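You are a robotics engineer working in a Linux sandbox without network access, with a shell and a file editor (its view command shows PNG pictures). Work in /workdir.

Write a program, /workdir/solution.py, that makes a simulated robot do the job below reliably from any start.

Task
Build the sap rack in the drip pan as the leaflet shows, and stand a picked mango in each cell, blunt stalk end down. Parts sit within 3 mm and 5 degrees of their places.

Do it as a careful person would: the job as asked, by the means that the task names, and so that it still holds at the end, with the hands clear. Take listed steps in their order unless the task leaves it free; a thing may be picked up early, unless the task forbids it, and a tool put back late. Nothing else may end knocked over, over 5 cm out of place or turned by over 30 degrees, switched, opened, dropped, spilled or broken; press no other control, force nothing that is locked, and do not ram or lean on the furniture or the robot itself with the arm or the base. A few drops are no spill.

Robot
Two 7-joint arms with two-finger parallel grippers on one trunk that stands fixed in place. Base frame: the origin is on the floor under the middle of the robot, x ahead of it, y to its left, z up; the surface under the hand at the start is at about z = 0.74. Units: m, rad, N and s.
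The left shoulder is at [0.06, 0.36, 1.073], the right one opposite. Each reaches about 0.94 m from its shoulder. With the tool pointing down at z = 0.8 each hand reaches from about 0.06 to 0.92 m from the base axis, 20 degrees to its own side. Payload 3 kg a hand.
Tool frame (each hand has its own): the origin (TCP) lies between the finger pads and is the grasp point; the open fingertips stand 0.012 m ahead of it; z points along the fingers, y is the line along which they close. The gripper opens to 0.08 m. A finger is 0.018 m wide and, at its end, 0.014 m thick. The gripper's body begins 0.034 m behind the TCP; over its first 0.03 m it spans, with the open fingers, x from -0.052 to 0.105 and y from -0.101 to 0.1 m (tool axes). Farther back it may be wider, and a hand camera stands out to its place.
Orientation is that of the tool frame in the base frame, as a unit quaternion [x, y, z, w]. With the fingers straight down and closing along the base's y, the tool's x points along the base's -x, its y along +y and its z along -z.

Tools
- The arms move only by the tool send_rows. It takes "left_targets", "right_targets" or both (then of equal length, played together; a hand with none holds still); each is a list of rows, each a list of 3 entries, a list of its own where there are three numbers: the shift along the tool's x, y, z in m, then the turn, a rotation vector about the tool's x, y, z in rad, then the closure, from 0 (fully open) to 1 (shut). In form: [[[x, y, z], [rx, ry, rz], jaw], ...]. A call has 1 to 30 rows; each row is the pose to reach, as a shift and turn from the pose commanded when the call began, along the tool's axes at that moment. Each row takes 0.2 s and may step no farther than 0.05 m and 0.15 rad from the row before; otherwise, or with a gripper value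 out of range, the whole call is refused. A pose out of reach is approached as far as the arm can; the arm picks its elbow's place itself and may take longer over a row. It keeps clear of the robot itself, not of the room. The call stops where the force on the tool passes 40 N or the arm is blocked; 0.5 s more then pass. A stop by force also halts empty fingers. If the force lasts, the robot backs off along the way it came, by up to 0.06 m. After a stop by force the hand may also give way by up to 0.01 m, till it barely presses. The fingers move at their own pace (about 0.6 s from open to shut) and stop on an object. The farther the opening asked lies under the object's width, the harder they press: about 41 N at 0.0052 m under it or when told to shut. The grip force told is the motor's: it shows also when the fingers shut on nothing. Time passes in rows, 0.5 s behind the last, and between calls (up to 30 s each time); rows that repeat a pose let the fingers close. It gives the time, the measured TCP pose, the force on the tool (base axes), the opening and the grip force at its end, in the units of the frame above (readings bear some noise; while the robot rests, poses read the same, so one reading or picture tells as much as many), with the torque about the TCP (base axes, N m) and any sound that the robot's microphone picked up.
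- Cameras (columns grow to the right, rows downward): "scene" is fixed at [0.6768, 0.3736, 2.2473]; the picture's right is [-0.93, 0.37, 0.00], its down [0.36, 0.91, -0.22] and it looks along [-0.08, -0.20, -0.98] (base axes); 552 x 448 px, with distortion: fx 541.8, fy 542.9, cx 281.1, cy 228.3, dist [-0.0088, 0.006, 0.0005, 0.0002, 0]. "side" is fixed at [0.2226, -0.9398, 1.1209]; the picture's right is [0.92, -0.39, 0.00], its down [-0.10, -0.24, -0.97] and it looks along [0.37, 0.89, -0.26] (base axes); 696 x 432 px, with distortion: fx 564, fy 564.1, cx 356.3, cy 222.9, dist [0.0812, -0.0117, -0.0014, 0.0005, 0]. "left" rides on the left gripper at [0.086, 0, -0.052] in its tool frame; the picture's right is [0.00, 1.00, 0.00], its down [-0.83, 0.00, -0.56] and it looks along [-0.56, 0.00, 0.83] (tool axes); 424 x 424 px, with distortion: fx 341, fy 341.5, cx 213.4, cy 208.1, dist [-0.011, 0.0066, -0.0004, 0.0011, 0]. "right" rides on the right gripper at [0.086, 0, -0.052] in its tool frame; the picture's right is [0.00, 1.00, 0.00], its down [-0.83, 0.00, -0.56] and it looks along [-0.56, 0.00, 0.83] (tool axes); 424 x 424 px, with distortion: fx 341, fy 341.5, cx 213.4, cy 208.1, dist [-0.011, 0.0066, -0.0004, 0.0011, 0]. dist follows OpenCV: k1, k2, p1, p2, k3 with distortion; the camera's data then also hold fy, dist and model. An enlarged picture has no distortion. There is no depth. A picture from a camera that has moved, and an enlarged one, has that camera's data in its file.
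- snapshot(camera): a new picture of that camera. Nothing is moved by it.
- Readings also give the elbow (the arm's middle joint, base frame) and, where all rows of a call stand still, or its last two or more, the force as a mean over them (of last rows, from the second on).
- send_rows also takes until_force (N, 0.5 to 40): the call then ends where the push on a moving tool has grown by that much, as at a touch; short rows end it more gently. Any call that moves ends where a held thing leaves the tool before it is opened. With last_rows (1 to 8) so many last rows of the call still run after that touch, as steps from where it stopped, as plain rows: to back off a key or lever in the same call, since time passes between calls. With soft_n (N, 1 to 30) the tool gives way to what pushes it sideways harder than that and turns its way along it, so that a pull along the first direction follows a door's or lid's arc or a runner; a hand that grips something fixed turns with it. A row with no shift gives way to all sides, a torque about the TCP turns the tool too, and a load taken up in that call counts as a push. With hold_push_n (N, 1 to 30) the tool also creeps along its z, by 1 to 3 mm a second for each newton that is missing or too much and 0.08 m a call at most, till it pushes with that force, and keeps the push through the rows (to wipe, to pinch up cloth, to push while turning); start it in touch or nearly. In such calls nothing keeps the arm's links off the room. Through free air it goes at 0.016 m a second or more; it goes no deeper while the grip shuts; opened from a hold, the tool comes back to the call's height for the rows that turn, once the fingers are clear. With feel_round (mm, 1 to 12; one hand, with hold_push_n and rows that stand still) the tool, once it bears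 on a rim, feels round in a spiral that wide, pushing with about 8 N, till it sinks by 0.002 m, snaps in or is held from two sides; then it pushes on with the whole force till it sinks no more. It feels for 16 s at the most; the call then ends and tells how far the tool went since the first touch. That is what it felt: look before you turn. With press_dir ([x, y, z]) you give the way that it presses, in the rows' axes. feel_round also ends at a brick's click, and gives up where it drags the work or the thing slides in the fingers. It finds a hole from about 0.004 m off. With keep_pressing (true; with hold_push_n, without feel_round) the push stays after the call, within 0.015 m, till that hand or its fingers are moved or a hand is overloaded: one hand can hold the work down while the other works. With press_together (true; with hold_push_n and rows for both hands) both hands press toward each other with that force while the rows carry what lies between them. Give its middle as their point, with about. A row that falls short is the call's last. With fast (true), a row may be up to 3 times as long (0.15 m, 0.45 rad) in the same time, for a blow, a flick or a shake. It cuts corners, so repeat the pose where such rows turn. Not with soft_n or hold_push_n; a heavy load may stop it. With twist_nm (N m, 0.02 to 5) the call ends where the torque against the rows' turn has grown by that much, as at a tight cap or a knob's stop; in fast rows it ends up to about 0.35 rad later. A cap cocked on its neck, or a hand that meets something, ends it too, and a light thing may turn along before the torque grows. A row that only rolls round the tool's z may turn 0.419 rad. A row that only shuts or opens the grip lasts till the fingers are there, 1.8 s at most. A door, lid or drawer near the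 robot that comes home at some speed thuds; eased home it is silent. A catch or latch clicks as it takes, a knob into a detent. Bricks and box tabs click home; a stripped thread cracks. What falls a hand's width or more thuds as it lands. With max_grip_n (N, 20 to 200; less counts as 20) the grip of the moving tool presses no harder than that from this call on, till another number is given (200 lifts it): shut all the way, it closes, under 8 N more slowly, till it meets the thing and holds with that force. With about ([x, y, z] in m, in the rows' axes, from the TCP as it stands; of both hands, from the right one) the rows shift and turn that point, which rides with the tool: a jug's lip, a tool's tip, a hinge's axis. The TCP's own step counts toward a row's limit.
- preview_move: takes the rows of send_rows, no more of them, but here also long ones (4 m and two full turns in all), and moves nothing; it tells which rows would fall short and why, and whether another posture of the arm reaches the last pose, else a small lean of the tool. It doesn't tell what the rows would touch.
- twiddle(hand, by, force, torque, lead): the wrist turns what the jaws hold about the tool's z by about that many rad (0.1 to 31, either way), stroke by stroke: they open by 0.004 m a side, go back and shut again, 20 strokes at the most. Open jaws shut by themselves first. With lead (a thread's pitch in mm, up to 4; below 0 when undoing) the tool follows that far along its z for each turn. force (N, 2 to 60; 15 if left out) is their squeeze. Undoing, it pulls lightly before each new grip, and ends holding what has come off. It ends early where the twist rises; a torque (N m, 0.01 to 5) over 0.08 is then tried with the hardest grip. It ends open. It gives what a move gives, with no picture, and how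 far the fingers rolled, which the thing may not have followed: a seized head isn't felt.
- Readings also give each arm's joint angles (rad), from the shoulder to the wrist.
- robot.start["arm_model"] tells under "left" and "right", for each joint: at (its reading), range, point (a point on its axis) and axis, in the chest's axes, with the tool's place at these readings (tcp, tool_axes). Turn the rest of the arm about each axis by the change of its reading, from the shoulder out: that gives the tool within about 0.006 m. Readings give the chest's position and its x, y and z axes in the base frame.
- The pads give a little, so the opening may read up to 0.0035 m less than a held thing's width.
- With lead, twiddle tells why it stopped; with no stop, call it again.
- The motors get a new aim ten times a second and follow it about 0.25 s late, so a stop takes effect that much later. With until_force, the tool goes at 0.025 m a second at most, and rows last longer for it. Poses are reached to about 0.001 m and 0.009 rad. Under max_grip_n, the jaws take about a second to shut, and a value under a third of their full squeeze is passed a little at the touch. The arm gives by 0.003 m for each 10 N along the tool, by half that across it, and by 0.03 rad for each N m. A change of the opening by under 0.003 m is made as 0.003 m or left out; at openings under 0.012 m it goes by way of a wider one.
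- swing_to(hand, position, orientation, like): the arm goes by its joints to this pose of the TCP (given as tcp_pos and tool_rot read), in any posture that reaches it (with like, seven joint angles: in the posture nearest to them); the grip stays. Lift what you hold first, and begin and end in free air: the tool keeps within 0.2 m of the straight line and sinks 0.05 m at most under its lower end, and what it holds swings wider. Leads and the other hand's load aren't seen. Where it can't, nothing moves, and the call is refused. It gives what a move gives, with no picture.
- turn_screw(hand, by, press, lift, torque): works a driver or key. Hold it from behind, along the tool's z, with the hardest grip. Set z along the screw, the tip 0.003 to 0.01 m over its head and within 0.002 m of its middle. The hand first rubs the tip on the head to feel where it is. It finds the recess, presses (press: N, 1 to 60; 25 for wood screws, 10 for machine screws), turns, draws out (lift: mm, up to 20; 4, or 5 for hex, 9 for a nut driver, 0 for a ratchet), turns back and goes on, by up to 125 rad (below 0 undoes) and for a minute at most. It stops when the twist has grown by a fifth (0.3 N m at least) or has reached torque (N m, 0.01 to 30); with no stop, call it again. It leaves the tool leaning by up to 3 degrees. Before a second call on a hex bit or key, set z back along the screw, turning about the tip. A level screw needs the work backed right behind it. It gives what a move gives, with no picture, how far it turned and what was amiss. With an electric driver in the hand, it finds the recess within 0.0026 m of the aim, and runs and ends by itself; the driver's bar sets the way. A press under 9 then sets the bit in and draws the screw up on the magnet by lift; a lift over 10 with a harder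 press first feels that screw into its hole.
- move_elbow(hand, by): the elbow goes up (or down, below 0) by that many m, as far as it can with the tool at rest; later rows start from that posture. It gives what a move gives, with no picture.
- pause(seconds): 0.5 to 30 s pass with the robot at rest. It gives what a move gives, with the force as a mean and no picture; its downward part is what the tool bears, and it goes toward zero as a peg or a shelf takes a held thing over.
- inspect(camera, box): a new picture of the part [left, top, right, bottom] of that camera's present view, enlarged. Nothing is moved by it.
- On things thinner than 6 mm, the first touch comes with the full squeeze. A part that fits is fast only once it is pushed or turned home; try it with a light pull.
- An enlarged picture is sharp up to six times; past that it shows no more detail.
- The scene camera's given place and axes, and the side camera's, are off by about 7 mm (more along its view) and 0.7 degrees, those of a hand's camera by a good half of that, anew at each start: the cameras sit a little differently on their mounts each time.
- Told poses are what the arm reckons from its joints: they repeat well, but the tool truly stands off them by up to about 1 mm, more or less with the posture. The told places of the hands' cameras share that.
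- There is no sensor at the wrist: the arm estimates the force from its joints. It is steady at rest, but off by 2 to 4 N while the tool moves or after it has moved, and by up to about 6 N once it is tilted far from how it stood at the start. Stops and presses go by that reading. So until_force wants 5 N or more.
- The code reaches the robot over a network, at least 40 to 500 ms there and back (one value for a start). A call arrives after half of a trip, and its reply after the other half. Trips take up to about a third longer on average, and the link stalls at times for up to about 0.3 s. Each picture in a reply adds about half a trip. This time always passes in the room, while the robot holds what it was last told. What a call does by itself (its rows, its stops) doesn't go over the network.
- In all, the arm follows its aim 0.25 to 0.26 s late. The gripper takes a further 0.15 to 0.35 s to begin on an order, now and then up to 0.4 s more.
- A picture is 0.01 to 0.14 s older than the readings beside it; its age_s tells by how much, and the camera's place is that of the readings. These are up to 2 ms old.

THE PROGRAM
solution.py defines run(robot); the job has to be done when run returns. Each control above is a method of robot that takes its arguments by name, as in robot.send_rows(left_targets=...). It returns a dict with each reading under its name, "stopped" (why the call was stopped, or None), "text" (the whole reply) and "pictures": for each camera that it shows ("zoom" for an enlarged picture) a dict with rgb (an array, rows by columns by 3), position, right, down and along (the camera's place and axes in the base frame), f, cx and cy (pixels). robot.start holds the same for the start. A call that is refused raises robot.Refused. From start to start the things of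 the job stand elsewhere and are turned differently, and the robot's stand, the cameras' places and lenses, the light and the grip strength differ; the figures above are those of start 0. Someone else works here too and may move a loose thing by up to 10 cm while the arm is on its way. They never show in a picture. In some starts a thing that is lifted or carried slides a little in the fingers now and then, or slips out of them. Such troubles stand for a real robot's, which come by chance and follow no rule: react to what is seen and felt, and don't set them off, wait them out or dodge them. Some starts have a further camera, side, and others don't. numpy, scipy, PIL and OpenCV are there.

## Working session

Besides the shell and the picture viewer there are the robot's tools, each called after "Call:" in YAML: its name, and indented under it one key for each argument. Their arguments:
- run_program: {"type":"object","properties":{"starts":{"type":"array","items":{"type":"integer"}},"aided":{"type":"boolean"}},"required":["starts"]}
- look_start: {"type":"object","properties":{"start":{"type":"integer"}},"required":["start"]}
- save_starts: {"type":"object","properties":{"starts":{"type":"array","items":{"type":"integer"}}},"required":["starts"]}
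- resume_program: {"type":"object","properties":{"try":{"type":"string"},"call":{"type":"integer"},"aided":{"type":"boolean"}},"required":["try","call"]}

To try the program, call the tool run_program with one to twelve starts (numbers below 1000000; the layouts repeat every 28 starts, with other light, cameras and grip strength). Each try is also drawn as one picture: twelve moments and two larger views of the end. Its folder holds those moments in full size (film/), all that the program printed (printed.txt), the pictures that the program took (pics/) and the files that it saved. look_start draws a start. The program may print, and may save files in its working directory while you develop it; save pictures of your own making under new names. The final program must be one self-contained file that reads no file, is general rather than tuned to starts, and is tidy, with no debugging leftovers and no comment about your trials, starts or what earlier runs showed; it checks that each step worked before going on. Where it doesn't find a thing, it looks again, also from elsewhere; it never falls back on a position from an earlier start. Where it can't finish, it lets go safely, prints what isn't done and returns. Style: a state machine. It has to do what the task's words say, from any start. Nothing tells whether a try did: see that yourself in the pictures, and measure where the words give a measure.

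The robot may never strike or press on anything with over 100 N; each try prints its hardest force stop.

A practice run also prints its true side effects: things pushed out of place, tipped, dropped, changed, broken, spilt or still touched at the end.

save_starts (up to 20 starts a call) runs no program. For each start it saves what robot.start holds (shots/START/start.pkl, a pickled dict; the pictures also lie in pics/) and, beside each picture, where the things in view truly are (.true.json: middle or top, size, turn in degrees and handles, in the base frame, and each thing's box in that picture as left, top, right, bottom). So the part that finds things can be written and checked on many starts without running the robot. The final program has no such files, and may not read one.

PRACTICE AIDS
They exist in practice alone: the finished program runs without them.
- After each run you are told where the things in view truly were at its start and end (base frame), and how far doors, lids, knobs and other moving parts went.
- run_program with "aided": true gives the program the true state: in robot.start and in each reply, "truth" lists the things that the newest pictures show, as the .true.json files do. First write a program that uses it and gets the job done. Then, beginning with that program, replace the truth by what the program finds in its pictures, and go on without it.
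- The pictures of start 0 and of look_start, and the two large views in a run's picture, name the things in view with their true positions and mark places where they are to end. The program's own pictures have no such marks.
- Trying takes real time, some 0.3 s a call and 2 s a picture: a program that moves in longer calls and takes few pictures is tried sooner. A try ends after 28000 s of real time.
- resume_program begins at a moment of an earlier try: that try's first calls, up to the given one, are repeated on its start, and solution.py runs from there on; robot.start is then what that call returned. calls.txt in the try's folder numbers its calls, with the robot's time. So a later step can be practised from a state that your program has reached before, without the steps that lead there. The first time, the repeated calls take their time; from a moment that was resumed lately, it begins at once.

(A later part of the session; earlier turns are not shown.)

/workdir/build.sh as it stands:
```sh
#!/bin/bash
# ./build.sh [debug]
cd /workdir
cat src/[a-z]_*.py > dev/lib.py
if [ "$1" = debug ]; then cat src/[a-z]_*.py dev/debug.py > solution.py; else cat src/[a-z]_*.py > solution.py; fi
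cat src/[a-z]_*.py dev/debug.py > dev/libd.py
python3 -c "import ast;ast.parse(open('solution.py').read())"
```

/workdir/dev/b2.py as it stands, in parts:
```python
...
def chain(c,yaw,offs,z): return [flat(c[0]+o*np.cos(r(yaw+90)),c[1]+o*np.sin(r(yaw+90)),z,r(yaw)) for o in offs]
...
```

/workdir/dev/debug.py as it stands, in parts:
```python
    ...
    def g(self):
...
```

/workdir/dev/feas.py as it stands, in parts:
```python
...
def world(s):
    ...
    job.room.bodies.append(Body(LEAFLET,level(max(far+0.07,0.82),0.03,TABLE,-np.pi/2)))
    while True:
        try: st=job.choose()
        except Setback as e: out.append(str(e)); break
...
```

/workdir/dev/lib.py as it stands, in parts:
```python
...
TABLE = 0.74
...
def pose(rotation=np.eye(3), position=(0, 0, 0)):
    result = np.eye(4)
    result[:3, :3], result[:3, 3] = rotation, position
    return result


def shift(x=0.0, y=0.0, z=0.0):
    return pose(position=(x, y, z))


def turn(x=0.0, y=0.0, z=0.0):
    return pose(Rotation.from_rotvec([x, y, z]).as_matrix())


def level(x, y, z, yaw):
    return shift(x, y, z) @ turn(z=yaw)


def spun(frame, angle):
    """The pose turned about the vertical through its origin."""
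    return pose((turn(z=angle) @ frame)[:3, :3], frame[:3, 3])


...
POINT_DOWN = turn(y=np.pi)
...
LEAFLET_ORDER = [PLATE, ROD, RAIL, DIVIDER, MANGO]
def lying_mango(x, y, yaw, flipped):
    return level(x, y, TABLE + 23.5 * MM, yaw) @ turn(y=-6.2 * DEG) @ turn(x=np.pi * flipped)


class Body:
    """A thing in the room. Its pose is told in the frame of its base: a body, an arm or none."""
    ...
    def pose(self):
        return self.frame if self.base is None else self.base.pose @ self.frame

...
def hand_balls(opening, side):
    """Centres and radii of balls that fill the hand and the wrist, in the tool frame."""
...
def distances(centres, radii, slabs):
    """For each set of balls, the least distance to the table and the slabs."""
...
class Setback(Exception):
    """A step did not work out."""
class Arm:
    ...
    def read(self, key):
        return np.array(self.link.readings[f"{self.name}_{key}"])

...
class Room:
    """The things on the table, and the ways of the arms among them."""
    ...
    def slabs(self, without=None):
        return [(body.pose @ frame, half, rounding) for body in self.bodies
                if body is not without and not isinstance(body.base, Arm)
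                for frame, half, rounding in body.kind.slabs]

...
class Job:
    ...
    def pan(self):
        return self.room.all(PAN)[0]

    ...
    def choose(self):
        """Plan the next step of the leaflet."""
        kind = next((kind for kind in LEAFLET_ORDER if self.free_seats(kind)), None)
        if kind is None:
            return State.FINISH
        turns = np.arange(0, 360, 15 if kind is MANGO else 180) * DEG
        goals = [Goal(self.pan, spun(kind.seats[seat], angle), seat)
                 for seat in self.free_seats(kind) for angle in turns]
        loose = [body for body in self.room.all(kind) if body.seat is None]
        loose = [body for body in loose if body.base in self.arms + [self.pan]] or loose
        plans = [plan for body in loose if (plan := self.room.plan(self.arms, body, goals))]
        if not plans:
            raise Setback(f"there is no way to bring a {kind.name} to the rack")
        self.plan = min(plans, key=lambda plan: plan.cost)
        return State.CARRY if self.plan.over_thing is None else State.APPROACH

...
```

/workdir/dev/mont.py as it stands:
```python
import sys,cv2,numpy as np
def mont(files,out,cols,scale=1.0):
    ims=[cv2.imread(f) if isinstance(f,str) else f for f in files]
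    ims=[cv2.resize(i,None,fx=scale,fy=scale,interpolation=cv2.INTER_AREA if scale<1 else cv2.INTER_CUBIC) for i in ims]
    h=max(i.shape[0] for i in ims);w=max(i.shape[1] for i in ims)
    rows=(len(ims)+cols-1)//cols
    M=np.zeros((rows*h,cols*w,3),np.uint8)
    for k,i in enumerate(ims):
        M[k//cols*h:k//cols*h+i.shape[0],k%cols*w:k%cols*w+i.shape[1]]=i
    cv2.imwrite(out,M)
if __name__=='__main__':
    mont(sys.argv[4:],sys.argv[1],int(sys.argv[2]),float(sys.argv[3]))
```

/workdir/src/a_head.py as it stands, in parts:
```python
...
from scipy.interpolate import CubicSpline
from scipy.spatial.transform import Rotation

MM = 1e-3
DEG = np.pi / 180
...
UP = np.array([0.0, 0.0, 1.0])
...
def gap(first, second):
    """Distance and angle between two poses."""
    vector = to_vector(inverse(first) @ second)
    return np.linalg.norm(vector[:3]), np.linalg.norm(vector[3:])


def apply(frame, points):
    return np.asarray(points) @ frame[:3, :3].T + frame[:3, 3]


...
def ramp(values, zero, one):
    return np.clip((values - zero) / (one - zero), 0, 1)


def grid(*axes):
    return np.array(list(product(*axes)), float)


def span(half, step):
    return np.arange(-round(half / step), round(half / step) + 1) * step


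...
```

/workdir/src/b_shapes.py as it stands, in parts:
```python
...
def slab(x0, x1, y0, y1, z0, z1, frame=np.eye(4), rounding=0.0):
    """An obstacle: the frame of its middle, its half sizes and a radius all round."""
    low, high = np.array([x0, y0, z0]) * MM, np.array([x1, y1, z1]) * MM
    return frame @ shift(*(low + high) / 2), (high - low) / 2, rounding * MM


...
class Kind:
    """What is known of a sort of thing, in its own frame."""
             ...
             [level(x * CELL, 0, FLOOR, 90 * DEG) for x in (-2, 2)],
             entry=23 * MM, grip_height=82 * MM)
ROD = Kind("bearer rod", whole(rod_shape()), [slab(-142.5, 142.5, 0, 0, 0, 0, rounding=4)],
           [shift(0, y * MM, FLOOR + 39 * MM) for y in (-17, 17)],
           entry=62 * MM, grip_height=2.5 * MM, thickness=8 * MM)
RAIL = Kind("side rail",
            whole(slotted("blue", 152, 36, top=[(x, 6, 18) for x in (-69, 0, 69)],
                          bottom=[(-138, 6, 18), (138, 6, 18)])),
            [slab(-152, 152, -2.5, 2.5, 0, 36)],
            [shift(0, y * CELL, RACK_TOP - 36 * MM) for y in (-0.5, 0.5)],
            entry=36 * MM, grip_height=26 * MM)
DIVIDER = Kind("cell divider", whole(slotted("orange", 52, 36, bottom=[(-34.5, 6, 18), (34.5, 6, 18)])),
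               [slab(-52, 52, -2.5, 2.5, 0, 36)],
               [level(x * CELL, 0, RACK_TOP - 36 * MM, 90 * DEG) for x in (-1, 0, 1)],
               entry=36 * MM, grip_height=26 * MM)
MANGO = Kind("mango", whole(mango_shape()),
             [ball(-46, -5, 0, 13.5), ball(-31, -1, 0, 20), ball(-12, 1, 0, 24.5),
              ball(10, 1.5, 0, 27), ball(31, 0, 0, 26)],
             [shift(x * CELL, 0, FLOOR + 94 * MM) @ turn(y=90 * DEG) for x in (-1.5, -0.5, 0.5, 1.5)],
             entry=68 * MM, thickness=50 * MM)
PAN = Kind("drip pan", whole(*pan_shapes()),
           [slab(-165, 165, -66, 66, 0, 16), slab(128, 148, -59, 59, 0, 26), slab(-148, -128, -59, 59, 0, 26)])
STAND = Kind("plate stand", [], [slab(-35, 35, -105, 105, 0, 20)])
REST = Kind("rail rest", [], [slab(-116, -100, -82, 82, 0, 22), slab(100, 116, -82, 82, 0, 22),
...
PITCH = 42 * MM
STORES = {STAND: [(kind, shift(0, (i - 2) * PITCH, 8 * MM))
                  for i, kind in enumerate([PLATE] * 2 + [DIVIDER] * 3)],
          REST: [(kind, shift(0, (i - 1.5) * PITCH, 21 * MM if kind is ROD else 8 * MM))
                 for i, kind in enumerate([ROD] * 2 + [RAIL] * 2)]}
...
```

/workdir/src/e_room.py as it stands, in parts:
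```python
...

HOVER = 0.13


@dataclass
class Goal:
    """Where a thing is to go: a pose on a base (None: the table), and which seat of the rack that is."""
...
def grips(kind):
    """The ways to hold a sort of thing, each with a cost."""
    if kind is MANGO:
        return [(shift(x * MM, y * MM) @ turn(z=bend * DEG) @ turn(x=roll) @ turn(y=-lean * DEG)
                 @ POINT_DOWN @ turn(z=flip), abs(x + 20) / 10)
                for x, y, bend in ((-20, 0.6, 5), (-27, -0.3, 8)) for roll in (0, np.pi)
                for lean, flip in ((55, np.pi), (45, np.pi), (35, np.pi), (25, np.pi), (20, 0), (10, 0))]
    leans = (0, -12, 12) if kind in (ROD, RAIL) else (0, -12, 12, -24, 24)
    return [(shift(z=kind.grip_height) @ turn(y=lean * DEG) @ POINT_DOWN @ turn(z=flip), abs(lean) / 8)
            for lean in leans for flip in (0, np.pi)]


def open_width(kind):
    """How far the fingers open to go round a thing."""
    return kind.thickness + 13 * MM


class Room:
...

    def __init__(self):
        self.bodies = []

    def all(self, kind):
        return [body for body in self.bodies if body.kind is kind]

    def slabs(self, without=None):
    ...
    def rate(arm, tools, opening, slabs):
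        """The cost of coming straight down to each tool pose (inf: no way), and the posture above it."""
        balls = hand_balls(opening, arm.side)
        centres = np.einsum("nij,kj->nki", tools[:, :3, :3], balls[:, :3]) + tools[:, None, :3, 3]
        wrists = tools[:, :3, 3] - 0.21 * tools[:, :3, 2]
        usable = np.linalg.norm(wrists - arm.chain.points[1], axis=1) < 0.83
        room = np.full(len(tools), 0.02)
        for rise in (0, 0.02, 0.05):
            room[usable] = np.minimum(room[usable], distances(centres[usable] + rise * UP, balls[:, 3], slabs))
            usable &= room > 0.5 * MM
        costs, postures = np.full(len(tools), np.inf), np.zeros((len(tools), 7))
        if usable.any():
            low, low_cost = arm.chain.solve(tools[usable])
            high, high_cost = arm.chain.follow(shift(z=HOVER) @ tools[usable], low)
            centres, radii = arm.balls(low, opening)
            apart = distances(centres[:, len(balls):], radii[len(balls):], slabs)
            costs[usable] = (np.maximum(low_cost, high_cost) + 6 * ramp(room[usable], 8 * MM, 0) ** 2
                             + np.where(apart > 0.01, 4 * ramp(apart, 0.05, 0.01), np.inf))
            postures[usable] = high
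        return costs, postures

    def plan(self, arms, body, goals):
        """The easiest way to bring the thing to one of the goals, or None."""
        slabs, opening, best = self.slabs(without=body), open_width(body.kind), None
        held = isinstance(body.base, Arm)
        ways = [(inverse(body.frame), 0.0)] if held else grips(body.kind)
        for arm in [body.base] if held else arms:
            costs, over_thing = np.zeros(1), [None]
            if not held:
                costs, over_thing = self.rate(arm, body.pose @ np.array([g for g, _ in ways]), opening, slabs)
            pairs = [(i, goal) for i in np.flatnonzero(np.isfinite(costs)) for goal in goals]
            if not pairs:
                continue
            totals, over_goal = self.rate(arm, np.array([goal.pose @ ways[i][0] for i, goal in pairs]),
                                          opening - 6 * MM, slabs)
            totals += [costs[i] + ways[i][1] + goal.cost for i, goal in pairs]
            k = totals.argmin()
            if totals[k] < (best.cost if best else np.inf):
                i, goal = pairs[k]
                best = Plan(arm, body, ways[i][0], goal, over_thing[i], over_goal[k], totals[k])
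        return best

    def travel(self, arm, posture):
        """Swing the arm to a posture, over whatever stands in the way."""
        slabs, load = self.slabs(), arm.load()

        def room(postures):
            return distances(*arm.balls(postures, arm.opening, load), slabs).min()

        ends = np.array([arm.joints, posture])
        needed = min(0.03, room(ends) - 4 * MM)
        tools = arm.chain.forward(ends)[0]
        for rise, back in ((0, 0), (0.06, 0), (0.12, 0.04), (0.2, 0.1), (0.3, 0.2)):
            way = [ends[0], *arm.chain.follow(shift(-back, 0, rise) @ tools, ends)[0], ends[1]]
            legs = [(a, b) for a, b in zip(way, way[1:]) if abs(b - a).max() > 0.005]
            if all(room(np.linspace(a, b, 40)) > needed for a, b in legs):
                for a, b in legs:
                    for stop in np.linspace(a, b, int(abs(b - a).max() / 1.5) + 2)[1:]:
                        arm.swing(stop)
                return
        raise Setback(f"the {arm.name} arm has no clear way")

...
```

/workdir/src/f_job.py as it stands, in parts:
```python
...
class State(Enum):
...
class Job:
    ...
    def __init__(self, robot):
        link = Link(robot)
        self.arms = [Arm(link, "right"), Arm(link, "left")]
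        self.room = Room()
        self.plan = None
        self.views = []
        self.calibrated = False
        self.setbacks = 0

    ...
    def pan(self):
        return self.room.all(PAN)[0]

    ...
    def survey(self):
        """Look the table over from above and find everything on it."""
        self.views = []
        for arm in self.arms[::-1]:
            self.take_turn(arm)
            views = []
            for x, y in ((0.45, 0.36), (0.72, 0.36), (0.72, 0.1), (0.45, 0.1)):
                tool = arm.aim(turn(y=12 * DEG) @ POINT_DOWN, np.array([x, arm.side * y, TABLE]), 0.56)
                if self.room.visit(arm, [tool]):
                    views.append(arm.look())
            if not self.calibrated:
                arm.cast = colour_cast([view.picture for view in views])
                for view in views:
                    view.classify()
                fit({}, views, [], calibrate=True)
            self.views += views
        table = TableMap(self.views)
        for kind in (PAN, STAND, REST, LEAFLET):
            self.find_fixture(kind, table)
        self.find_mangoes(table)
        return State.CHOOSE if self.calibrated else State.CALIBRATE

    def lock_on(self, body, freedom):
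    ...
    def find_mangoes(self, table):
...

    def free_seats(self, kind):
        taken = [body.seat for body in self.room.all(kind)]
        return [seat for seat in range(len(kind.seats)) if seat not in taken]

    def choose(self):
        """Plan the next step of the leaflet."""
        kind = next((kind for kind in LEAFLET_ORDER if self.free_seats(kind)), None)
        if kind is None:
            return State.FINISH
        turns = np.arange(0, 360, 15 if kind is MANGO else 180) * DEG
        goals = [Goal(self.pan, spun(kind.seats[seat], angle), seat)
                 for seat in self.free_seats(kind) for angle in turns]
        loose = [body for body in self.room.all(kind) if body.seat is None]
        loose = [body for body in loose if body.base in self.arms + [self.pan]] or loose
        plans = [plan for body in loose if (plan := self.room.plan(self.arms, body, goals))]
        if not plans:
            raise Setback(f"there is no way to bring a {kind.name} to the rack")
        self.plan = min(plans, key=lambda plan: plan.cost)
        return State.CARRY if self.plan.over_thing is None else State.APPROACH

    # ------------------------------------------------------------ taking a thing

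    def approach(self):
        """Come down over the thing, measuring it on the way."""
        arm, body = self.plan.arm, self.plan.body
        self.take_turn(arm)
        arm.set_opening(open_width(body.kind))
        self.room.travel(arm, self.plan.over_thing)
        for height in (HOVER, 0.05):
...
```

View /workdir/dev/m.png

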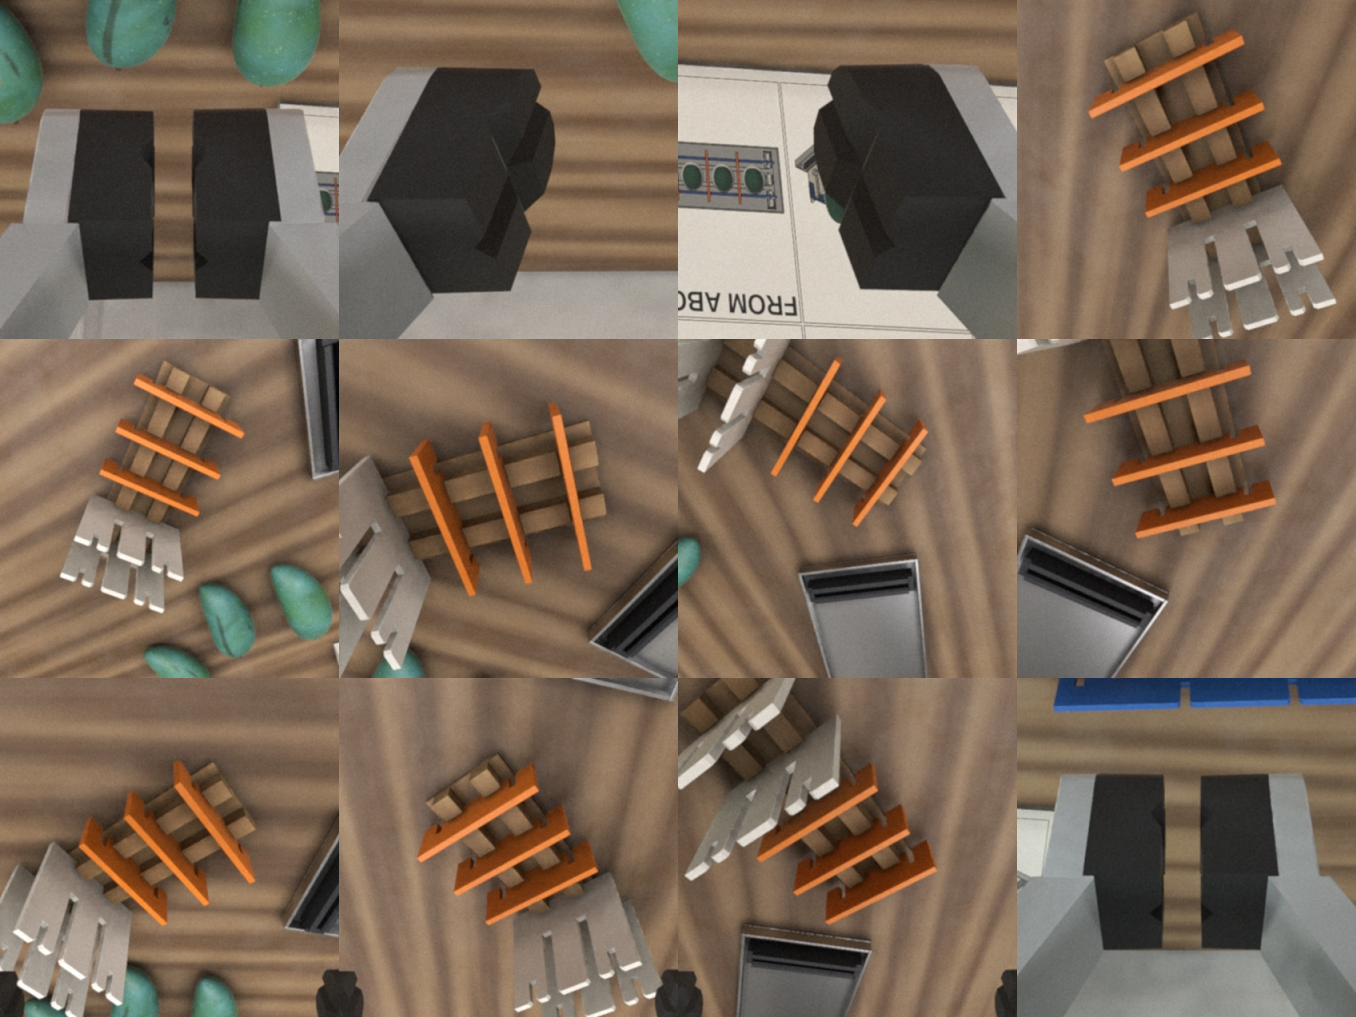

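```bash
cd /workdir && python3 - <<'E'
p='src/b_shapes.py'; s=open(p).read()
s=s.replace('''STAND = Kind("plate stand", [], [slab(-35, 35, -105, 105, 0, 20)])''','''STAND = Kind("plate stand", [], [slab(-35, 35, -105, 105, 0, 8), slab(-28, -12, -105, 105, 0, 20),
                                 slab(12, 28, -105, 105, 0, 20)])''')
s=s.replace("grip_height=26 * MM","grip_height=28 * MM").replace("grip_height=82 * MM","grip_height=84 * MM")
open(p,'w').write(s)
p='src/e_room.py'; s=open(p).read()
s=s.replace("return kind.thickness + 13 * MM","return kind.thickness + (16 if kind is MANGO else 10) * MM")
s=s.replace("6 * ramp(room[usable], 8 * MM, 0) ** 2","6 * ramp(room[usable], 6 * MM, 0) ** 2")
open(p,'w').write(s)
E
./build.sh debug; python3 dev/feas.py 0 1 2 3 4 5 6 7 8 9 > dev/o1.txt & python3 dev/feas.py 10 11 12 13 14 15 16 17 18 19 > dev/o2.txt; wait; cat dev/o1.txt dev/o2.txt | sed 's/there is no way to bring a/NO/; s/ to the rack//'
```

```text
0 7s pla0r:0.3/0 pla1r:0.4/0 rod1l:0.3/0 rod0l:1.1/0 rai1l:0.2/0 rai0l:0.3/0 div0r:0.3/0 div2l:0.6/0 div1l:0.8/0 man0r:1.4/80 man3r:2.2/80 man1r:3.5/65 NO mango
1 2s pla1r:0.2/0 pla0r:0.5/0 rod0l:0.3/0 rod1l:1.2/0 rai0l:0.4/0 rai1l:0.5/0 div2r:0.3/0 div1r:0.4/0 NO cell divider
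2 8s pla1r:0.4/0 pla0r:0.5/0 rod1l:0.3/0 rod0l:1.2/0 rai1l:0.3/0 rai0l:0.4/0 div2l:0.4/0 div1r:0.5/0 div0r:0.5/0 man0l:1.7/65 man3r:2.5/70 man1r:4.2/65 NO mango
3 12s pla0l:0.7/0 pla1l:4.8/0 rod0l:0.4/0 rod1l:1.2/0 rai0l:0.3/0 rai1l:0.3/0 div0r:0.4/0 div1r:0.5/0 div2l:1.5/0 man3l:1.3/70 man0r:1.7/80 man2l:1.9/45 NO mango
4 13s pla0r:0.8/0 pla1r:1.8/0 rod0r:1.0/0 rod1l:1.2/0 rai0l:0.3/0 rai1l:0.4/0 div0r:0.3/0 div1r:0.4/0 div2r:0.5/0 man0r:1.4/80 man3r:1.9/80 man2l:2.0/45 NO mango
5 9s pla0r:0.3/0 pla1r:0.6/0 rod1l:0.4/0 rod0l:1.2/0 rai0l:0.3/0 rai1l:0.3/0 div0l:0.4/0 div1l:0.5/0 div2l:0.6/0 man3l:1.6/80 man1r:2.2/65 man0r:3.4/65 NO mango
10 8s pla1r:0.2/0 pla0r:0.3/0 rod1l:0.3/0 rod0l:1.1/0 rai1l:0.3/0 rai0l:0.3/0 div2r:0.2/0 div1r:0.3/0 div0r:0.3/0 man3r:1.6/80 man0r:1.8/70 man1r:2.5/45 NO mango
11 11s pla0r:0.4/0 pla1r:0.5/0 rod0l:0.4/0 rod1l:1.2/0 rai0l:0.3/0 rai1l:0.4/0 div0r:0.4/0 div1l:0.5/0 div2r:0.5/0 man3l:1.3/70 man0r:1.8/70 man2l:2.9/65 NO mango
12 6s pla1r:0.2/0 pla0r:0.6/0 rod0l:0.3/0 rod1l:1.1/0 rai0l:0.2/0 rai1l:0.3/0 div2r:0.3/0 div1r:0.4/0 div0r:0.5/0 man3r:1.7/65 man0r:2.3/80 man2r:5.2/80 NO mango
13 8s pla0l:0.7/nan pla1r:1.0/nan rod0l:0.3/nan rod1l:1.2/nan rai0l:0.3/nan rai1l:0.4/nan div1l:0.5/nan div0l:0.6/nan div2l:0.7/nan man3r:2.0/70 man0r:2.1/80 man2r:2.9/45 NO mango
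14 8s pla0r:0.4/0 pla1r:0.5/0 rod1l:0.6/0 rod0l:1.3/0 rai1l:0.3/0 rai0l:0.9/0 div1r:0.4/0 div2r:0.4/0 div0r:0.5/0 man0l:1.4/80 man3r:1.6/80 man2r:1.9/65 NO mango/workdir/dev/feas.py:33: RuntimeWarning: invalid value encountered in arccos
  out.append(f"{p.body.kind.name.split()[-1][:3]}{p.goal.seat}{p.arm.name[0]}:{p.cost:.1f}/{np.degrees(np.arccos(-tool[2,2])):.0f}")
Traceback (most recent call last):
  File "/workdir/dev/feas.py", line 25, in <module>
    job,r=world(s); out=[]; t0=time.time()
          ~~~~~^^^
  File "/workdir/dev/feas.py", line 17, in world
    t=g(n)[0]; p=g(first)[0]; yaw=p['yaw']*DEG
      ~~~~^^^
IndexError: list index out of range
Traceback (most recent call last):
  File "/workdir/dev/feas.py", line 25, in <module>
    job,r=world(s); out=[]; t0=time.time()
          ~~~~~^^^
  File "/workdir/dev/feas.py", line 17, in world
    t=g(n)[0]; p=g(first)[0]; yaw=p['yaw']*DEG
      ~~~~^^^
IndexError: list index out of range
```

```bash
cd /workdir && python3 - <<'E'
p='dev/feas.py'; s=open(p).read()
s=s.replace('''        t=g(n)[0]; p=g(first)[0]; yaw=p['yaw']*DEG
''','''        p=g(first)[0]; yaw=p['yaw']*DEG
        if g(n): t=g(n)[0]
        else:
            ps=g(first)+g('cell divider' if kind is STAND else 'side rail'); t=dict(centre=np.mean([q['centre'] for q in ps],0))
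''').replace("np.arccos(-tool[2,2])","np.arccos(min(1,-tool[2,2]))")
open(p,'w').write(s)
E
cat > dev/lay.py <<'E'
from feas import *
from mont import mont
ims=[]
for s in range(20):
    job,r=world(s); im=np.full((330,430,3),255,np.uint8)
    px=lambda p:(int(215-p[1]*330),int(325-p[0]*330))
    for b in job.room.bodies:
        if b.kind is MANGO:
            for c in b.kind.balls: cv2.circle(im,px(apply(b.pose,c[:3])),int(c[3]*330),(0,160,0),-1)
            cv2.circle(im,px(apply(b.pose,[0.055,0,0])),3,(0,0,255),-1)
        else:
            h=cv2.convexHull(np.array([px(p) for p in apply(b.pose,b.kind.corners)]))
            cv2.polylines(im,[h],True,{PAN:(0,0,0),RAIL:(255,0,0),DIVIDER:(0,128,255)}.get(b.kind,(128,128,128)),1)
    for y in(-.36,.36): cv2.circle(im,px((.06,y)),4,(0,0,0),-1); cv2.circle(im,px((.06,y)),int(.8*330),(200,200,200),1)
    cv2.putText(im,str(s),(5,20),0,0.7,(0,0,0),2); cv2.rectangle(im,(0,0),(429,329),(0,0,0),1); ims.append(im)
mont(ims,'dev/m.png',4,0.9)
E
python3 dev/lay.py
```

```text
(no output)
```

View /workdir/dev/m.png

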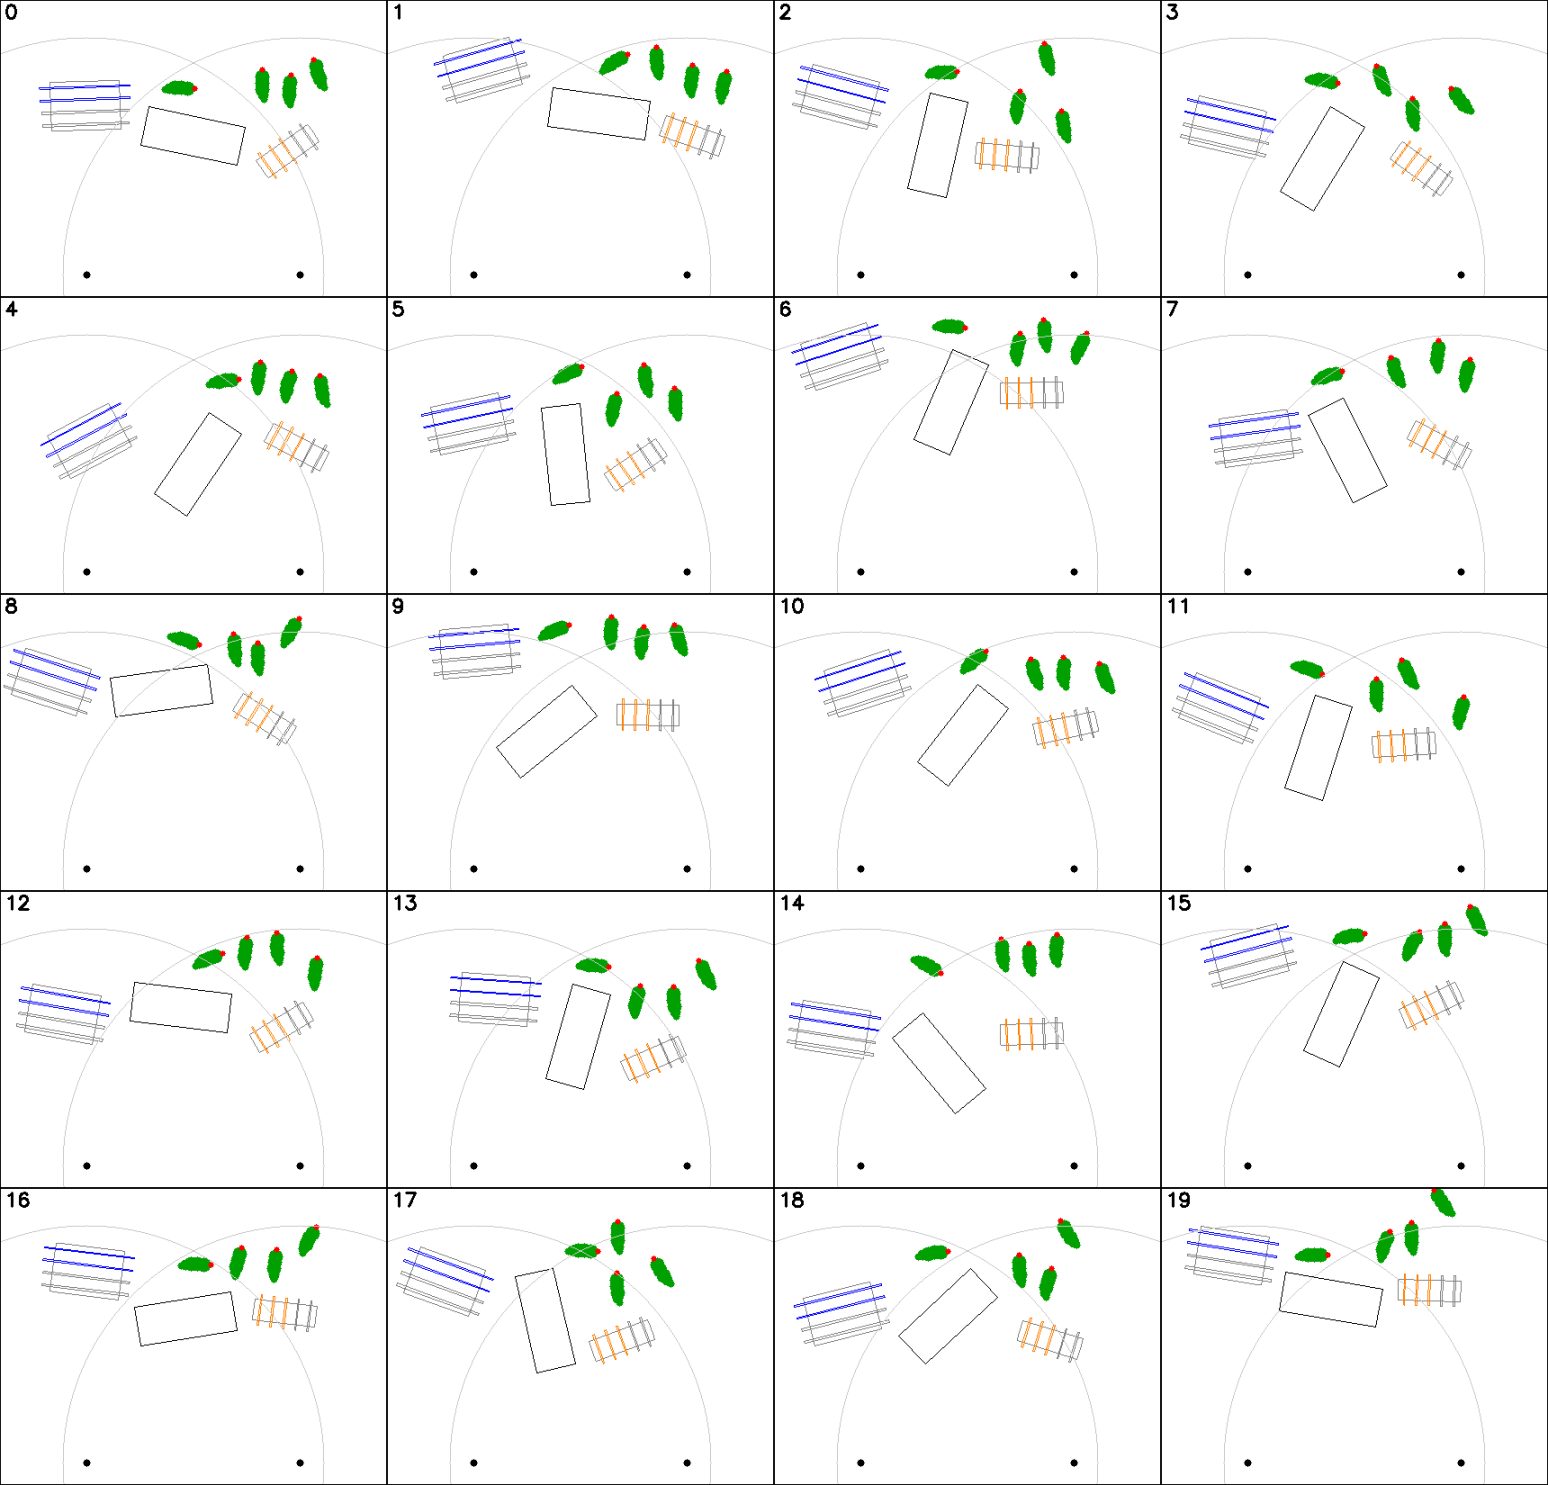

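```bash
cd /workdir && cat > dev/mg.py <<'E'
from lib import *
np.set_printoptions(precision=0,suppress=True,linewidth=220)
room=Room(); pan=Body(PAN,level(.5,0,TABLE,0)); room.bodies=[pan]
for k in LEAFLET_ORDER[:4]: room.bodies+=[Body(k,s,pan) for s in k.seats]
base=room.slabs()
az=np.arange(0,181,15)
print(' '*24,az)
for cell,others in((1,()),(1,(2,)),(1,(0,2,3)),(0,(1,2,3))):
  sl=base+[(pan.pose@spun(MANGO.seats[o],a*DEG)@f,h,r) for o in others for a in (0,90,180,270) for f,h,r in MANGO.slabs]
  print('cell',cell,'others',others)
  for x in(-20,-28):
   for lean,flip in ((75,np.pi),(65,np.pi),(55,np.pi),(45,np.pi),(35,np.pi),(20,np.pi),(20,0),(5,0)):
    g=shift(x*MM,0)@turn(z=5*DEG)@turn(y=-lean*DEG)@POINT_DOWN@turn(z=flip)
    b=hand_balls(0.056,1)
    T=np.array([pan.pose@spun(MANGO.seats[cell],a*DEG)@g for a in az])
    c=np.einsum("nij,kj->nki", T[:, :3, :3], b[:, :3]) + T[:, None, :3, 3]
    own=distances(apply(g,b[:-8,:3])+[0,0,5],b[:-8,3],MANGO.slabs)
    P=lying_mango(0,0,0,False)@g
    print(x,f'{lean:3d}','under' if flip else 'top  ',f'own{own/MM:3.0f} tab{distances(apply(P,b[:,:3]),b[:,3],[])/MM:3.0f}',np.round(distances(c,b[:,3],sl)/MM).astype(int))
E
python3 dev/mg.py
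```

```text
                         [  0  15  30  45  60  75  90 105 120 135 150 165 180]
cell 1 others ()
-20  75 under own4208 tab-44 [3 3 4 5 3 3 3 3 4 5 3 3 3]
-20  65 under own4232 tab-20 [3 3 3 5 3 3 3 3 3 5 3 3 3]
-20  55 under own4244 tab -2 [-1 -2 -2  5  3  3  3  3  3  5 -1 -2 -1]
-20  45 under own4247 tab  8 [-16 -21 -14   5   3   3   3   3   3   5 -16 -20 -16]
-20  35 under own4247 tab  8 [-21 -21  -9   5   3   3   3   3   3   5 -12 -21 -21]
-20  20 under own4247 tab  8 [-10 -10  -5   5   4   4   4   4   4   4 -10 -13 -10]
-20  20 top   own4247 tab  8 [ -2  -7  -8  -9  -9   2   4  -2  -6 -10  -9  -6   4]
-20   5 top   own4248 tab  8 [-17 -15 -11 -12 -11  -4  -1  -4  -8 -12 -11 -11  -9]
-28  75 under own4208 tab-45 [11 11 11 12 11 11 11 11 11 12 11 11 11]
-28  65 under own4232 tab-21 [11 11 11 12 11 11 11 11 11 12 11 11 11]
-28  55 under own4244 tab -3 [ 7  6  6 12 11 11 11 11 11 12  7  6  7]
-28  45 under own4247 tab  7 [-12 -13 -11  12  11  11  11  11  11  11 -12 -13 -12]
-28  35 under own4247 tab  7 [-21 -21  -9  12  11  11  11  11  11   9 -12 -21 -21]
-28  20 under own4247 tab  7 [ -9 -18  -9   8   9  12  12  12   8   2 -18  -8  -9]
-28  20 top   own4247 tab  7 [ 6 -4 -4 -6 -7  2 12 -1 -4 -6 -7 -1 11]
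-28   5 top   own4248 tab  8 [-17  -9 -11 -12 -11   2   6  -4  -8 -12 -11  -3  -9]
cell 1 others (2,)
-20  75 under own4208 tab-44 [  0   3   4   4  -9 -15 -13  -4   4   5   3   3   3]
-20  65 under own4232 tab-20 [  1   3   3  -5 -15 -18 -10   1   3   5   3   3   3]
-20  55 under own4244 tab -2 [ -2  -2  -5 -14 -21 -19  -8   1   3   5  -1  -2  -1]
-20  45 under own4247 tab  8 [-16 -21 -14 -23 -27 -17  -4   1   3   5 -16 -20 -16]
-20  35 under own4247 tab  8 [-21 -21 -22 -31 -29 -15  -3   1   3   5 -12 -21 -21]
-20  20 under own4247 tab  8 [-31 -29 -29 -34 -26 -10  -4   1   4   4 -10 -13 -10]
-20  20 top   own4247 tab  8 [-31 -29 -29 -34 -26 -10  -4  -2  -6 -10  -9  -6   4]
-20   5 top   own4248 tab  8 [-36 -33 -32 -35 -25 -12  -4  -4  -8 -12 -11 -11  -9]
-28  75 under own4208 tab-45 [ 4  8 11  7 -4 -7 -6  2  7 12 11 11 11]
-28  65 under own4232 tab-21 [  3   7   9   0 -10 -10  -4   3   7  12  11  11  11]
-28  55 under own4244 tab -3 [  0   5   0  -8 -16 -12  -2   3   7  12   7   6   7]
-28  45 under own4247 tab  7 [-12 -13 -11 -17 -19 -13  -2   3   7  11 -12 -13 -12]
-28  35 under own4247 tab  7 [-21 -21 -18 -25 -25 -12  -1   3   7   9 -12 -21 -21]
-28  20 under own4247 tab  7 [-28 -28 -29 -29 -22  -9   0   3   8   2 -18  -8  -9]
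-28  20 top   own4247 tab  7 [-28 -28 -29 -29 -22  -9   0  -1  -4  -6  -7  -1  11]
-28   5 top   own4248 tab  8 [-37 -36 -32 -33 -23  -9  -1  -4  -8 -12 -11  -3  -9]
cell 1 others (0, 2, 3)
-20  75 under own4208 tab-44 [ -3   3   4   4  -9 -15 -13  -4  -2   5   3   3   0]
-20  65 under own4232 tab-20 [-11  -1   3  -5 -15 -18 -10  -7  -8   1   3   3   1]
-20  55 under own4244 tab -2 [-18  -5  -5 -14 -21 -19  -8 -10 -13  -7  -1  -2  -2]
-20  45 under own4247 tab  8 [-18 -21 -14 -23 -27 -17  -4 -11 -19 -16 -16 -20 -16]
-20  35 under own4247 tab  8 [-21 -21 -22 -31 -29 -15  -3 -11 -22 -25 -18 -21 -21]
-20  20 under own4247 tab  8 [-37 -29 -29 -34 -26 -10  -4  -8 -22 -30 -31 -31 -31]
-20  20 top   own4247 tab  8 [-37 -29 -29 -34 -26 -10  -4  -8 -22 -30 -31 -31 -31]
-20   5 top   own4248 tab  8 [-64 -33 -32 -35 -25 -12  -4  -8 -22 -35 -32 -34 -36]
-28  75 under own4208 tab-45 [ 1  8 11  7 -4 -7 -6  0  5 12 11 10  4]
-28  65 under own4232 tab-21 [-10   1   9   0 -10 -10  -4  -2   0   6  11   9   3]
-28  55 under own4244 tab -3 [-14  -3   0  -8 -16 -12  -2  -4  -6  -2   4   5   0]
-28  45 under own4247 tab  7 [-16 -13 -11 -17 -19 -13  -2  -5 -12  -9 -12 -13 -12]
-28  35 under own4247 tab  7 [-21 -21 -18 -25 -25 -12  -1  -6 -17 -17 -14 -21 -21]
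-28  20 under own4247 tab  7 [-29 -28 -29 -29 -22  -9   0  -6 -21 -29 -26 -26 -28]
-28  20 top   own4247 tab  7 [-29 -28 -29 -29 -22  -9   0  -6 -21 -29 -26 -26 -28]
-28   5 top   own4248 tab  8 [-57 -36 -36 -33 -23  -9  -1  -8 -21 -32 -31 -34 -37]
cell 0 others (1, 2, 3)
-20  75 under own4208 tab-44 [ -3   3   4   4  -9 -15 -13  -4   4   5   3   3   3]
-20  65 under own4232 tab-20 [-11  -1   3  -5 -15 -18 -10   1   3   5   3   3   3]
-20  55 under own4244 tab -2 [-18  -5  -5 -14 -21 -19  -8   1   3   5   3   3   3]
-20  45 under own4247 tab  8 [-18 -21 -14 -23 -27 -17  -4   1   3   5   3   3   3]
-20  35 under own4247 tab  8 [-21 -21 -22 -31 -29 -15  -3   1   3   5   3   3   3]
-20  20 under own4247 tab  8 [-37 -29 -29 -34 -26 -10  -4   1   4   5   4   4   4]
-20  20 top   own4247 tab  8 [-37 -29 -29 -34 -26 -10  -4  -2  -6  -7  -6   4   4]
-20   5 top   own4248 tab  8 [-64 -33 -32 -35 -25 -12  -4  -4  -8 -12 -11   0   0]
-28  75 under own4208 tab-45 [ 1  8 11  7 -4 -7 -6  2  7 12 11 11 11]
-28  65 under own4232 tab-21 [-10   1   9   0 -10 -10  -4   3   7  12  11  11  11]
-28  55 under own4244 tab -3 [-14  -3   0  -8 -16 -12  -2   3   7  12  11  11  11]
-28  45 under own4247 tab  7 [-16 -13 -11 -17 -19 -13  -2   3   7  12  11  11  11]
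-28  35 under own4247 tab  7 [-21 -21 -18 -25 -25 -12  -1   3   7  12  11  11  11]
-28  20 under own4247 tab  7 [-29 -28 -29 -29 -22  -9   0   3   8  11  12  12  12]
-28  20 top   own4247 tab  7 [-29 -28 -29 -29 -22  -9   0  -1  -4  -6  -6   5  12]
-28   5 top   own4248 tab  8 [-57 -36 -36 -33 -23  -9  -1  -4  -8 -12 -11   3   8]
```

```bash
cd /workdir && python3 - <<'E'
p='src/e_room.py'; s=open(p).read()
s=s.replace('''abs(x + 20) / 10)
                for x, y, bend in ((-20, 0.6, 5), (-27, -0.3, 8)) for roll in (0, np.pi)
                for lean, flip in ((55, np.pi), (45, np.pi), (35, np.pi), (25, np.pi), (20, 0), (10, 0))]''','''abs(x + 22) / 5)
                for x, y, bend in ((-22, 0.4, 6), (-28, -0.4, 8)) for roll in (0, np.pi)
                for lean, flip in ((48, np.pi), (38, np.pi), (26, np.pi), (10, np.pi), (20, 0), (5, 0))]''')
s=s.replace('''    def __init__(self):
        self.bodies = []

    def all(self, kind):
        return [body for body in self.bodies if body.kind is kind]
''','''    def __init__(self, arms, bodies=()):
        self.arms, self.bodies = arms, list(bodies)

    def all(self, kind):
        return [body for body in self.bodies if body.kind is kind]

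    @property
    def pan(self):
        return self.all(PAN)[0]

    def loose(self, kind):
        return [body for body in self.all(kind) if body.seat is None]

    def free_seats(self, kind):
        taken = [body.seat for body in self.all(kind)]
        return [seat for seat in range(len(kind.seats)) if seat not in taken]

    def seat_goals(self, kind, seats):
        turns = np.arange(0, 360, 15 if kind is MANGO else 180) * DEG
        return [Goal(self.pan, spun(kind.seats[seat], angle), seat) for seat in seats for angle in turns]
''')
s=s.replace("def plan(self, arms, body, goals):","def plan(self, body, goals):").replace("if held else arms:","if held else self.arms:")
s=s.replace('''    def travel(self, arm, posture):''','''    def next_move(self, kind):
        """Plan to fill the seat that is hardest to reach over the others, keeping a thing for each of those."""
        loose = self.loose(kind)
        middle = np.mean([body.pose[:3, 3] for body in loose], axis=0)
        shoulder = min((arm.chain.points[1] for arm in self.arms), key=lambda p: np.linalg.norm(p - middle))
        seats = sorted(self.free_seats(kind),
                       key=lambda seat: -np.linalg.norm((self.pan.pose @ kind.seats[seat])[:3, 3] - shoulder))
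        loose = [body for body in loose if body.base in self.arms + [self.pan]] or loose
        plans = [[self.plan(body, self.seat_goals(kind, [seat])) for seat in seats] for body in loose]
        costs = np.array([[plan.cost if plan else 50 for plan in row] for row in plans])
        costs[:, 0] *= 1.5
        for row, column in sorted(zip(*linear_sum_assignment(costs)), key=lambda pair: pair[1]):
            if plans[row][column]:
                return plans[row][column]
        return None

    def can_be_seated(self, body):
        """Whether the thing can be brought to the rack once the steps before its own are done."""
        earlier = LEAFLET_ORDER[:LEAFLET_ORDER.index(body.kind)]
        later = Room(self.arms, [b for b in self.bodies if b.kind not in LEAFLET_ORDER or b.seat is not None])
        later.bodies += [Body(kind, kind.seats[seat], self.pan)
                         for kind in earlier for seat in self.free_seats(kind)]
        plan = later.plan(body, self.seat_goals(body.kind, self.free_seats(body.kind)))
        return plan is not None and plan.cost < AWKWARD

    def spare_places(self, body):
        """Empty slots of its store, or for a mango free spots on the table; the best come first."""
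        if body.kind is not MANGO:
            store = next(b for b in self.bodies if body.kind in dict(STORES.get(b.kind, ())))
            slots = [frame for kind, frame in STORES[store.kind] if (kind is ROD) == (body.kind is ROD)]
            return [[Goal(store, spun(frame, angle)) for angle in (0, np.pi)] for frame in slots
                    if all(gap(frame, other.frame)[0] > PITCH / 2 for other in store.riders)]
        spots = grid(np.arange(0.35, 0.76, 0.05), span(0.55, 0.05), [TABLE + 0.05])
        slabs = self.slabs(without=body) + [(self.pan.pose @ f, h, r) for f, h, r in [RACK]]
        room = distances(spots[:, None] + UP, 0, [(shift(z=1) @ f, h, r) for f, h, r in slabs])
        merit = np.minimum(room, 0.15) - 0.1 * np.linalg.norm(spots - self.pan.pose[:3, 3], axis=1)
        return [[Goal(None, lying_mango(x, y, np.arctan2(y - 0.36 * np.sign(y), x) + angle * DEG,
                                        body.pose[2, 2] < 0)) for angle in (0,)]
                for x, y, _ in spots[np.argsort(-merit)[:12]]]

    def detour(self, body):
        """Plan to put a thing down at a place from where it can be brought to the rack."""
        for goals in self.spare_places(body):
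            plan = self.plan(body, goals)
            if plan and self.can_be_seated(Body(body.kind, plan.goal.pose)):
                return plan
        return None

    def travel(self, arm, posture):''')
s=s.replace("HOVER = 0.13\n","HOVER = 0.13\nAWKWARD = 7\nRACK = slab(-152, 152, -52, 52, 0, 98)\n")
open(p,'w').write(s)
p='src/a_head.py'; s=open(p).read()
s=s.replace("from scipy.spatial","from scipy.optimize import linear_sum_assignment\nfrom scipy.spatial")
open(p,'w').write(s)
p='src/f_job.py'; s=open(p).read()
a=s.index("    def free_seats(self, kind):"); b=s.index("    # ------------------------------------------------------------ taking a thing")
s=s[:a]+'''    def choose(self):
        """Plan the next step of the leaflet; but first move aside what that step would wall in."""
        room = self.room
        kinds = [kind for kind in LEAFLET_ORDER if room.free_seats(kind)]
        if not kinds:
            return State.FINISH
        held = [body for arm in self.arms for body in arm.riders]
        walled_in = (body for kind in kinds[1:] for body in room.loose(kind)
                     if not held and not room.can_be_seated(body))
        self.plan = (next(filter(None, map(room.detour, walled_in)), None) or room.next_move(kinds[0])
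                     or next(filter(None, map(room.detour, held or room.loose(kinds[0]))), None))
        if not self.plan:
            raise Setback(f"there is no way to bring a {kinds[0].name} to the rack")
        return State.CARRY if self.plan.over_thing is None else State.APPROACH

'''+s[b:]
s=s.replace("self.room = Room()","self.room = Room(self.arms)").replace("return self.room.all(PAN)[0]","return self.room.pan")
open(p,'w').write(s)
p='dev/feas.py'; s=open(p).read()
s=s.replace("    while True:\n","    for _ in range(20):\n")
open(p,'w').write(s)
E
./build.sh debug; export OMP_NUM_THREADS=1; python3 dev/feas.py 0 1 2 3 4 5 6 7 8 9 > dev/o1.txt & python3 dev/feas.py 10 11 12 13 14 15 16 17 18 19 > dev/o2.txt; wait; cat dev/o1.txt dev/o2.txt | sed 's/there is no way to bring a/NO/; s/ to the rack//; s/\/0 / /g; s/ro[d][01][lr]:[01]\.. //g; s/rai[01][lr]:0\.. //g; s/div[012][lr]:0\.. //g'
```

```text
0 44s pla1r:0.4 pla0r:0.3 man3r:1.8/64 man2r:2.5/64 man1r:2.2/64 man0r:12.3/80
10 43s pla1r:0.2 pla0r:0.3 man3r:1.6/80 man2r:4.8/42 man1r:5.3/70 man0r:7.9/85
11 57s pla0r:0.4 pla1r:0.5 man0r:1.5/80 man1l:2.1/64 man2l:3.7/64 man3r:1.5/70
12 28s pla0r:0.6 pla1r:0.2 man0l:2.4/85 man1r:1.3/64 man2r:2.4/64 man3r:2.5/80
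13 58s manNoner:1.5/16 pla0l:0.7 pla1r:1.0 man0r:1.4/80 man1l:5.1/70 man2r:3.9/70 man3r:2.3/70
14 51s pla0r:0.4 pla1r:0.5 man0l:1.0/70 man1r:2.2/64 man2r:2.4/64 man3r:2.4/64
15 36s pla0r:0.3 pla1r:0.3 man0r:1.3/64 man1l:1.9/42 man2r:3.6/70 man3r:1.7/70
16 37s pla0r:0.5 pla1r:0.2 man0l:1.1/70 man1r:1.2/64 man2r:1.8/64 man3r:3.0/80
17 45s pla0l:0.5 pla1r:0.3 div2l:2.4/12 man0l:1.3/64 man1r:2.9/42 man2l:11.1/80 man3r:2.0/70Traceback (most recent call last):
  File "/workdir/dev/feas.py", line 32, in <module>
    try: st=job.choose()
            ~~~~~~~~~~^^
  File "/workdir/dev/lib.py", line 1283, in choose
    self.plan = (next(filter(None, map(room.detour, walled_in)), None) or room.next_move(kinds[0])
                                                                          ~~~~~~~~~~~~~~^^^^^^^^^^
  File "/workdir/dev/lib.py", line 1045, in next_move
    costs[:, 0] *= 1.5
numpy._core._exceptions._UFuncOutputCastingError: Cannot cast ufunc 'multiply' output from dtype('float64') to dtype('int64') with casting rule 'same_kind'
Traceback (most recent call last):
  File "/workdir/dev/feas.py", line 32, in <module>
    try: st=job.choose()
            ~~~~~~~~~~^^
  File "/workdir/dev/lib.py", line 1283, in choose
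    self.plan = (next(filter(None, map(room.detour, walled_in)), None) or room.next_move(kinds[0])
                                                                          ~~~~~~~~~~~~~~^^^^^^^^^^
  File "/workdir/dev/lib.py", line 1045, in next_move
    costs[:, 0] *= 1.5
numpy._core._exceptions._UFuncOutputCastingError: Cannot cast ufunc 'multiply' output from dtype('float64') to dtype('int64') with casting rule 'same_kind'
```

```bash
cd /workdir && python3 - <<'E'
p='src/e_room.py'; s=open(p).read()
s=s.replace("else 50 for plan","else 50.0 for plan")
open(p,'w').write(s)
p='src/f_job.py'; s=open(p).read()
s=s.replace('''        walled_in = (body for kind in kinds[1:] for body in room.loose(kind)
                     if not held and not room.can_be_seated(body))
        self.plan = (next(filter(None, map(room.detour, walled_in)), None) or room.next_move(kinds[0])
''','''        self.doubtful = [body for body in self.doubtful if body.kind in kinds[1:] and not room.can_be_seated(body)]
        self.plan = (next(filter(None, map(room.detour, [] if held else self.doubtful)), None)
                     or room.next_move(kinds[0])
''')
s=s.replace('''        self.find_mangoes(table)
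''','''        self.find_mangoes(table)
        self.doubtful = [body for kind in LEAFLET_ORDER for body in self.room.loose(kind)]
''')
s=s.replace("        self.views = []\n        self.calibrated","        self.views = []\n        self.doubtful = []\n        self.calibrated")
open(p,'w').write(s)
p='dev/feas.py'; s=open(p).read()
s=s.replace("    for _ in range(20):\n","    job.doubtful=[b for k in LEAFLET_ORDER for b in job.room.loose(k)]\n    for _ in range(20):\n")
open(p,'w').write(s)
E
./build.sh debug
(export OMP_NUM_THREADS=1; python3 dev/feas.py 1 2 3 4 5 6 7 8 9 18 19 > dev/o1.txt 2>&1 &) 
```

```text
(no output)
```

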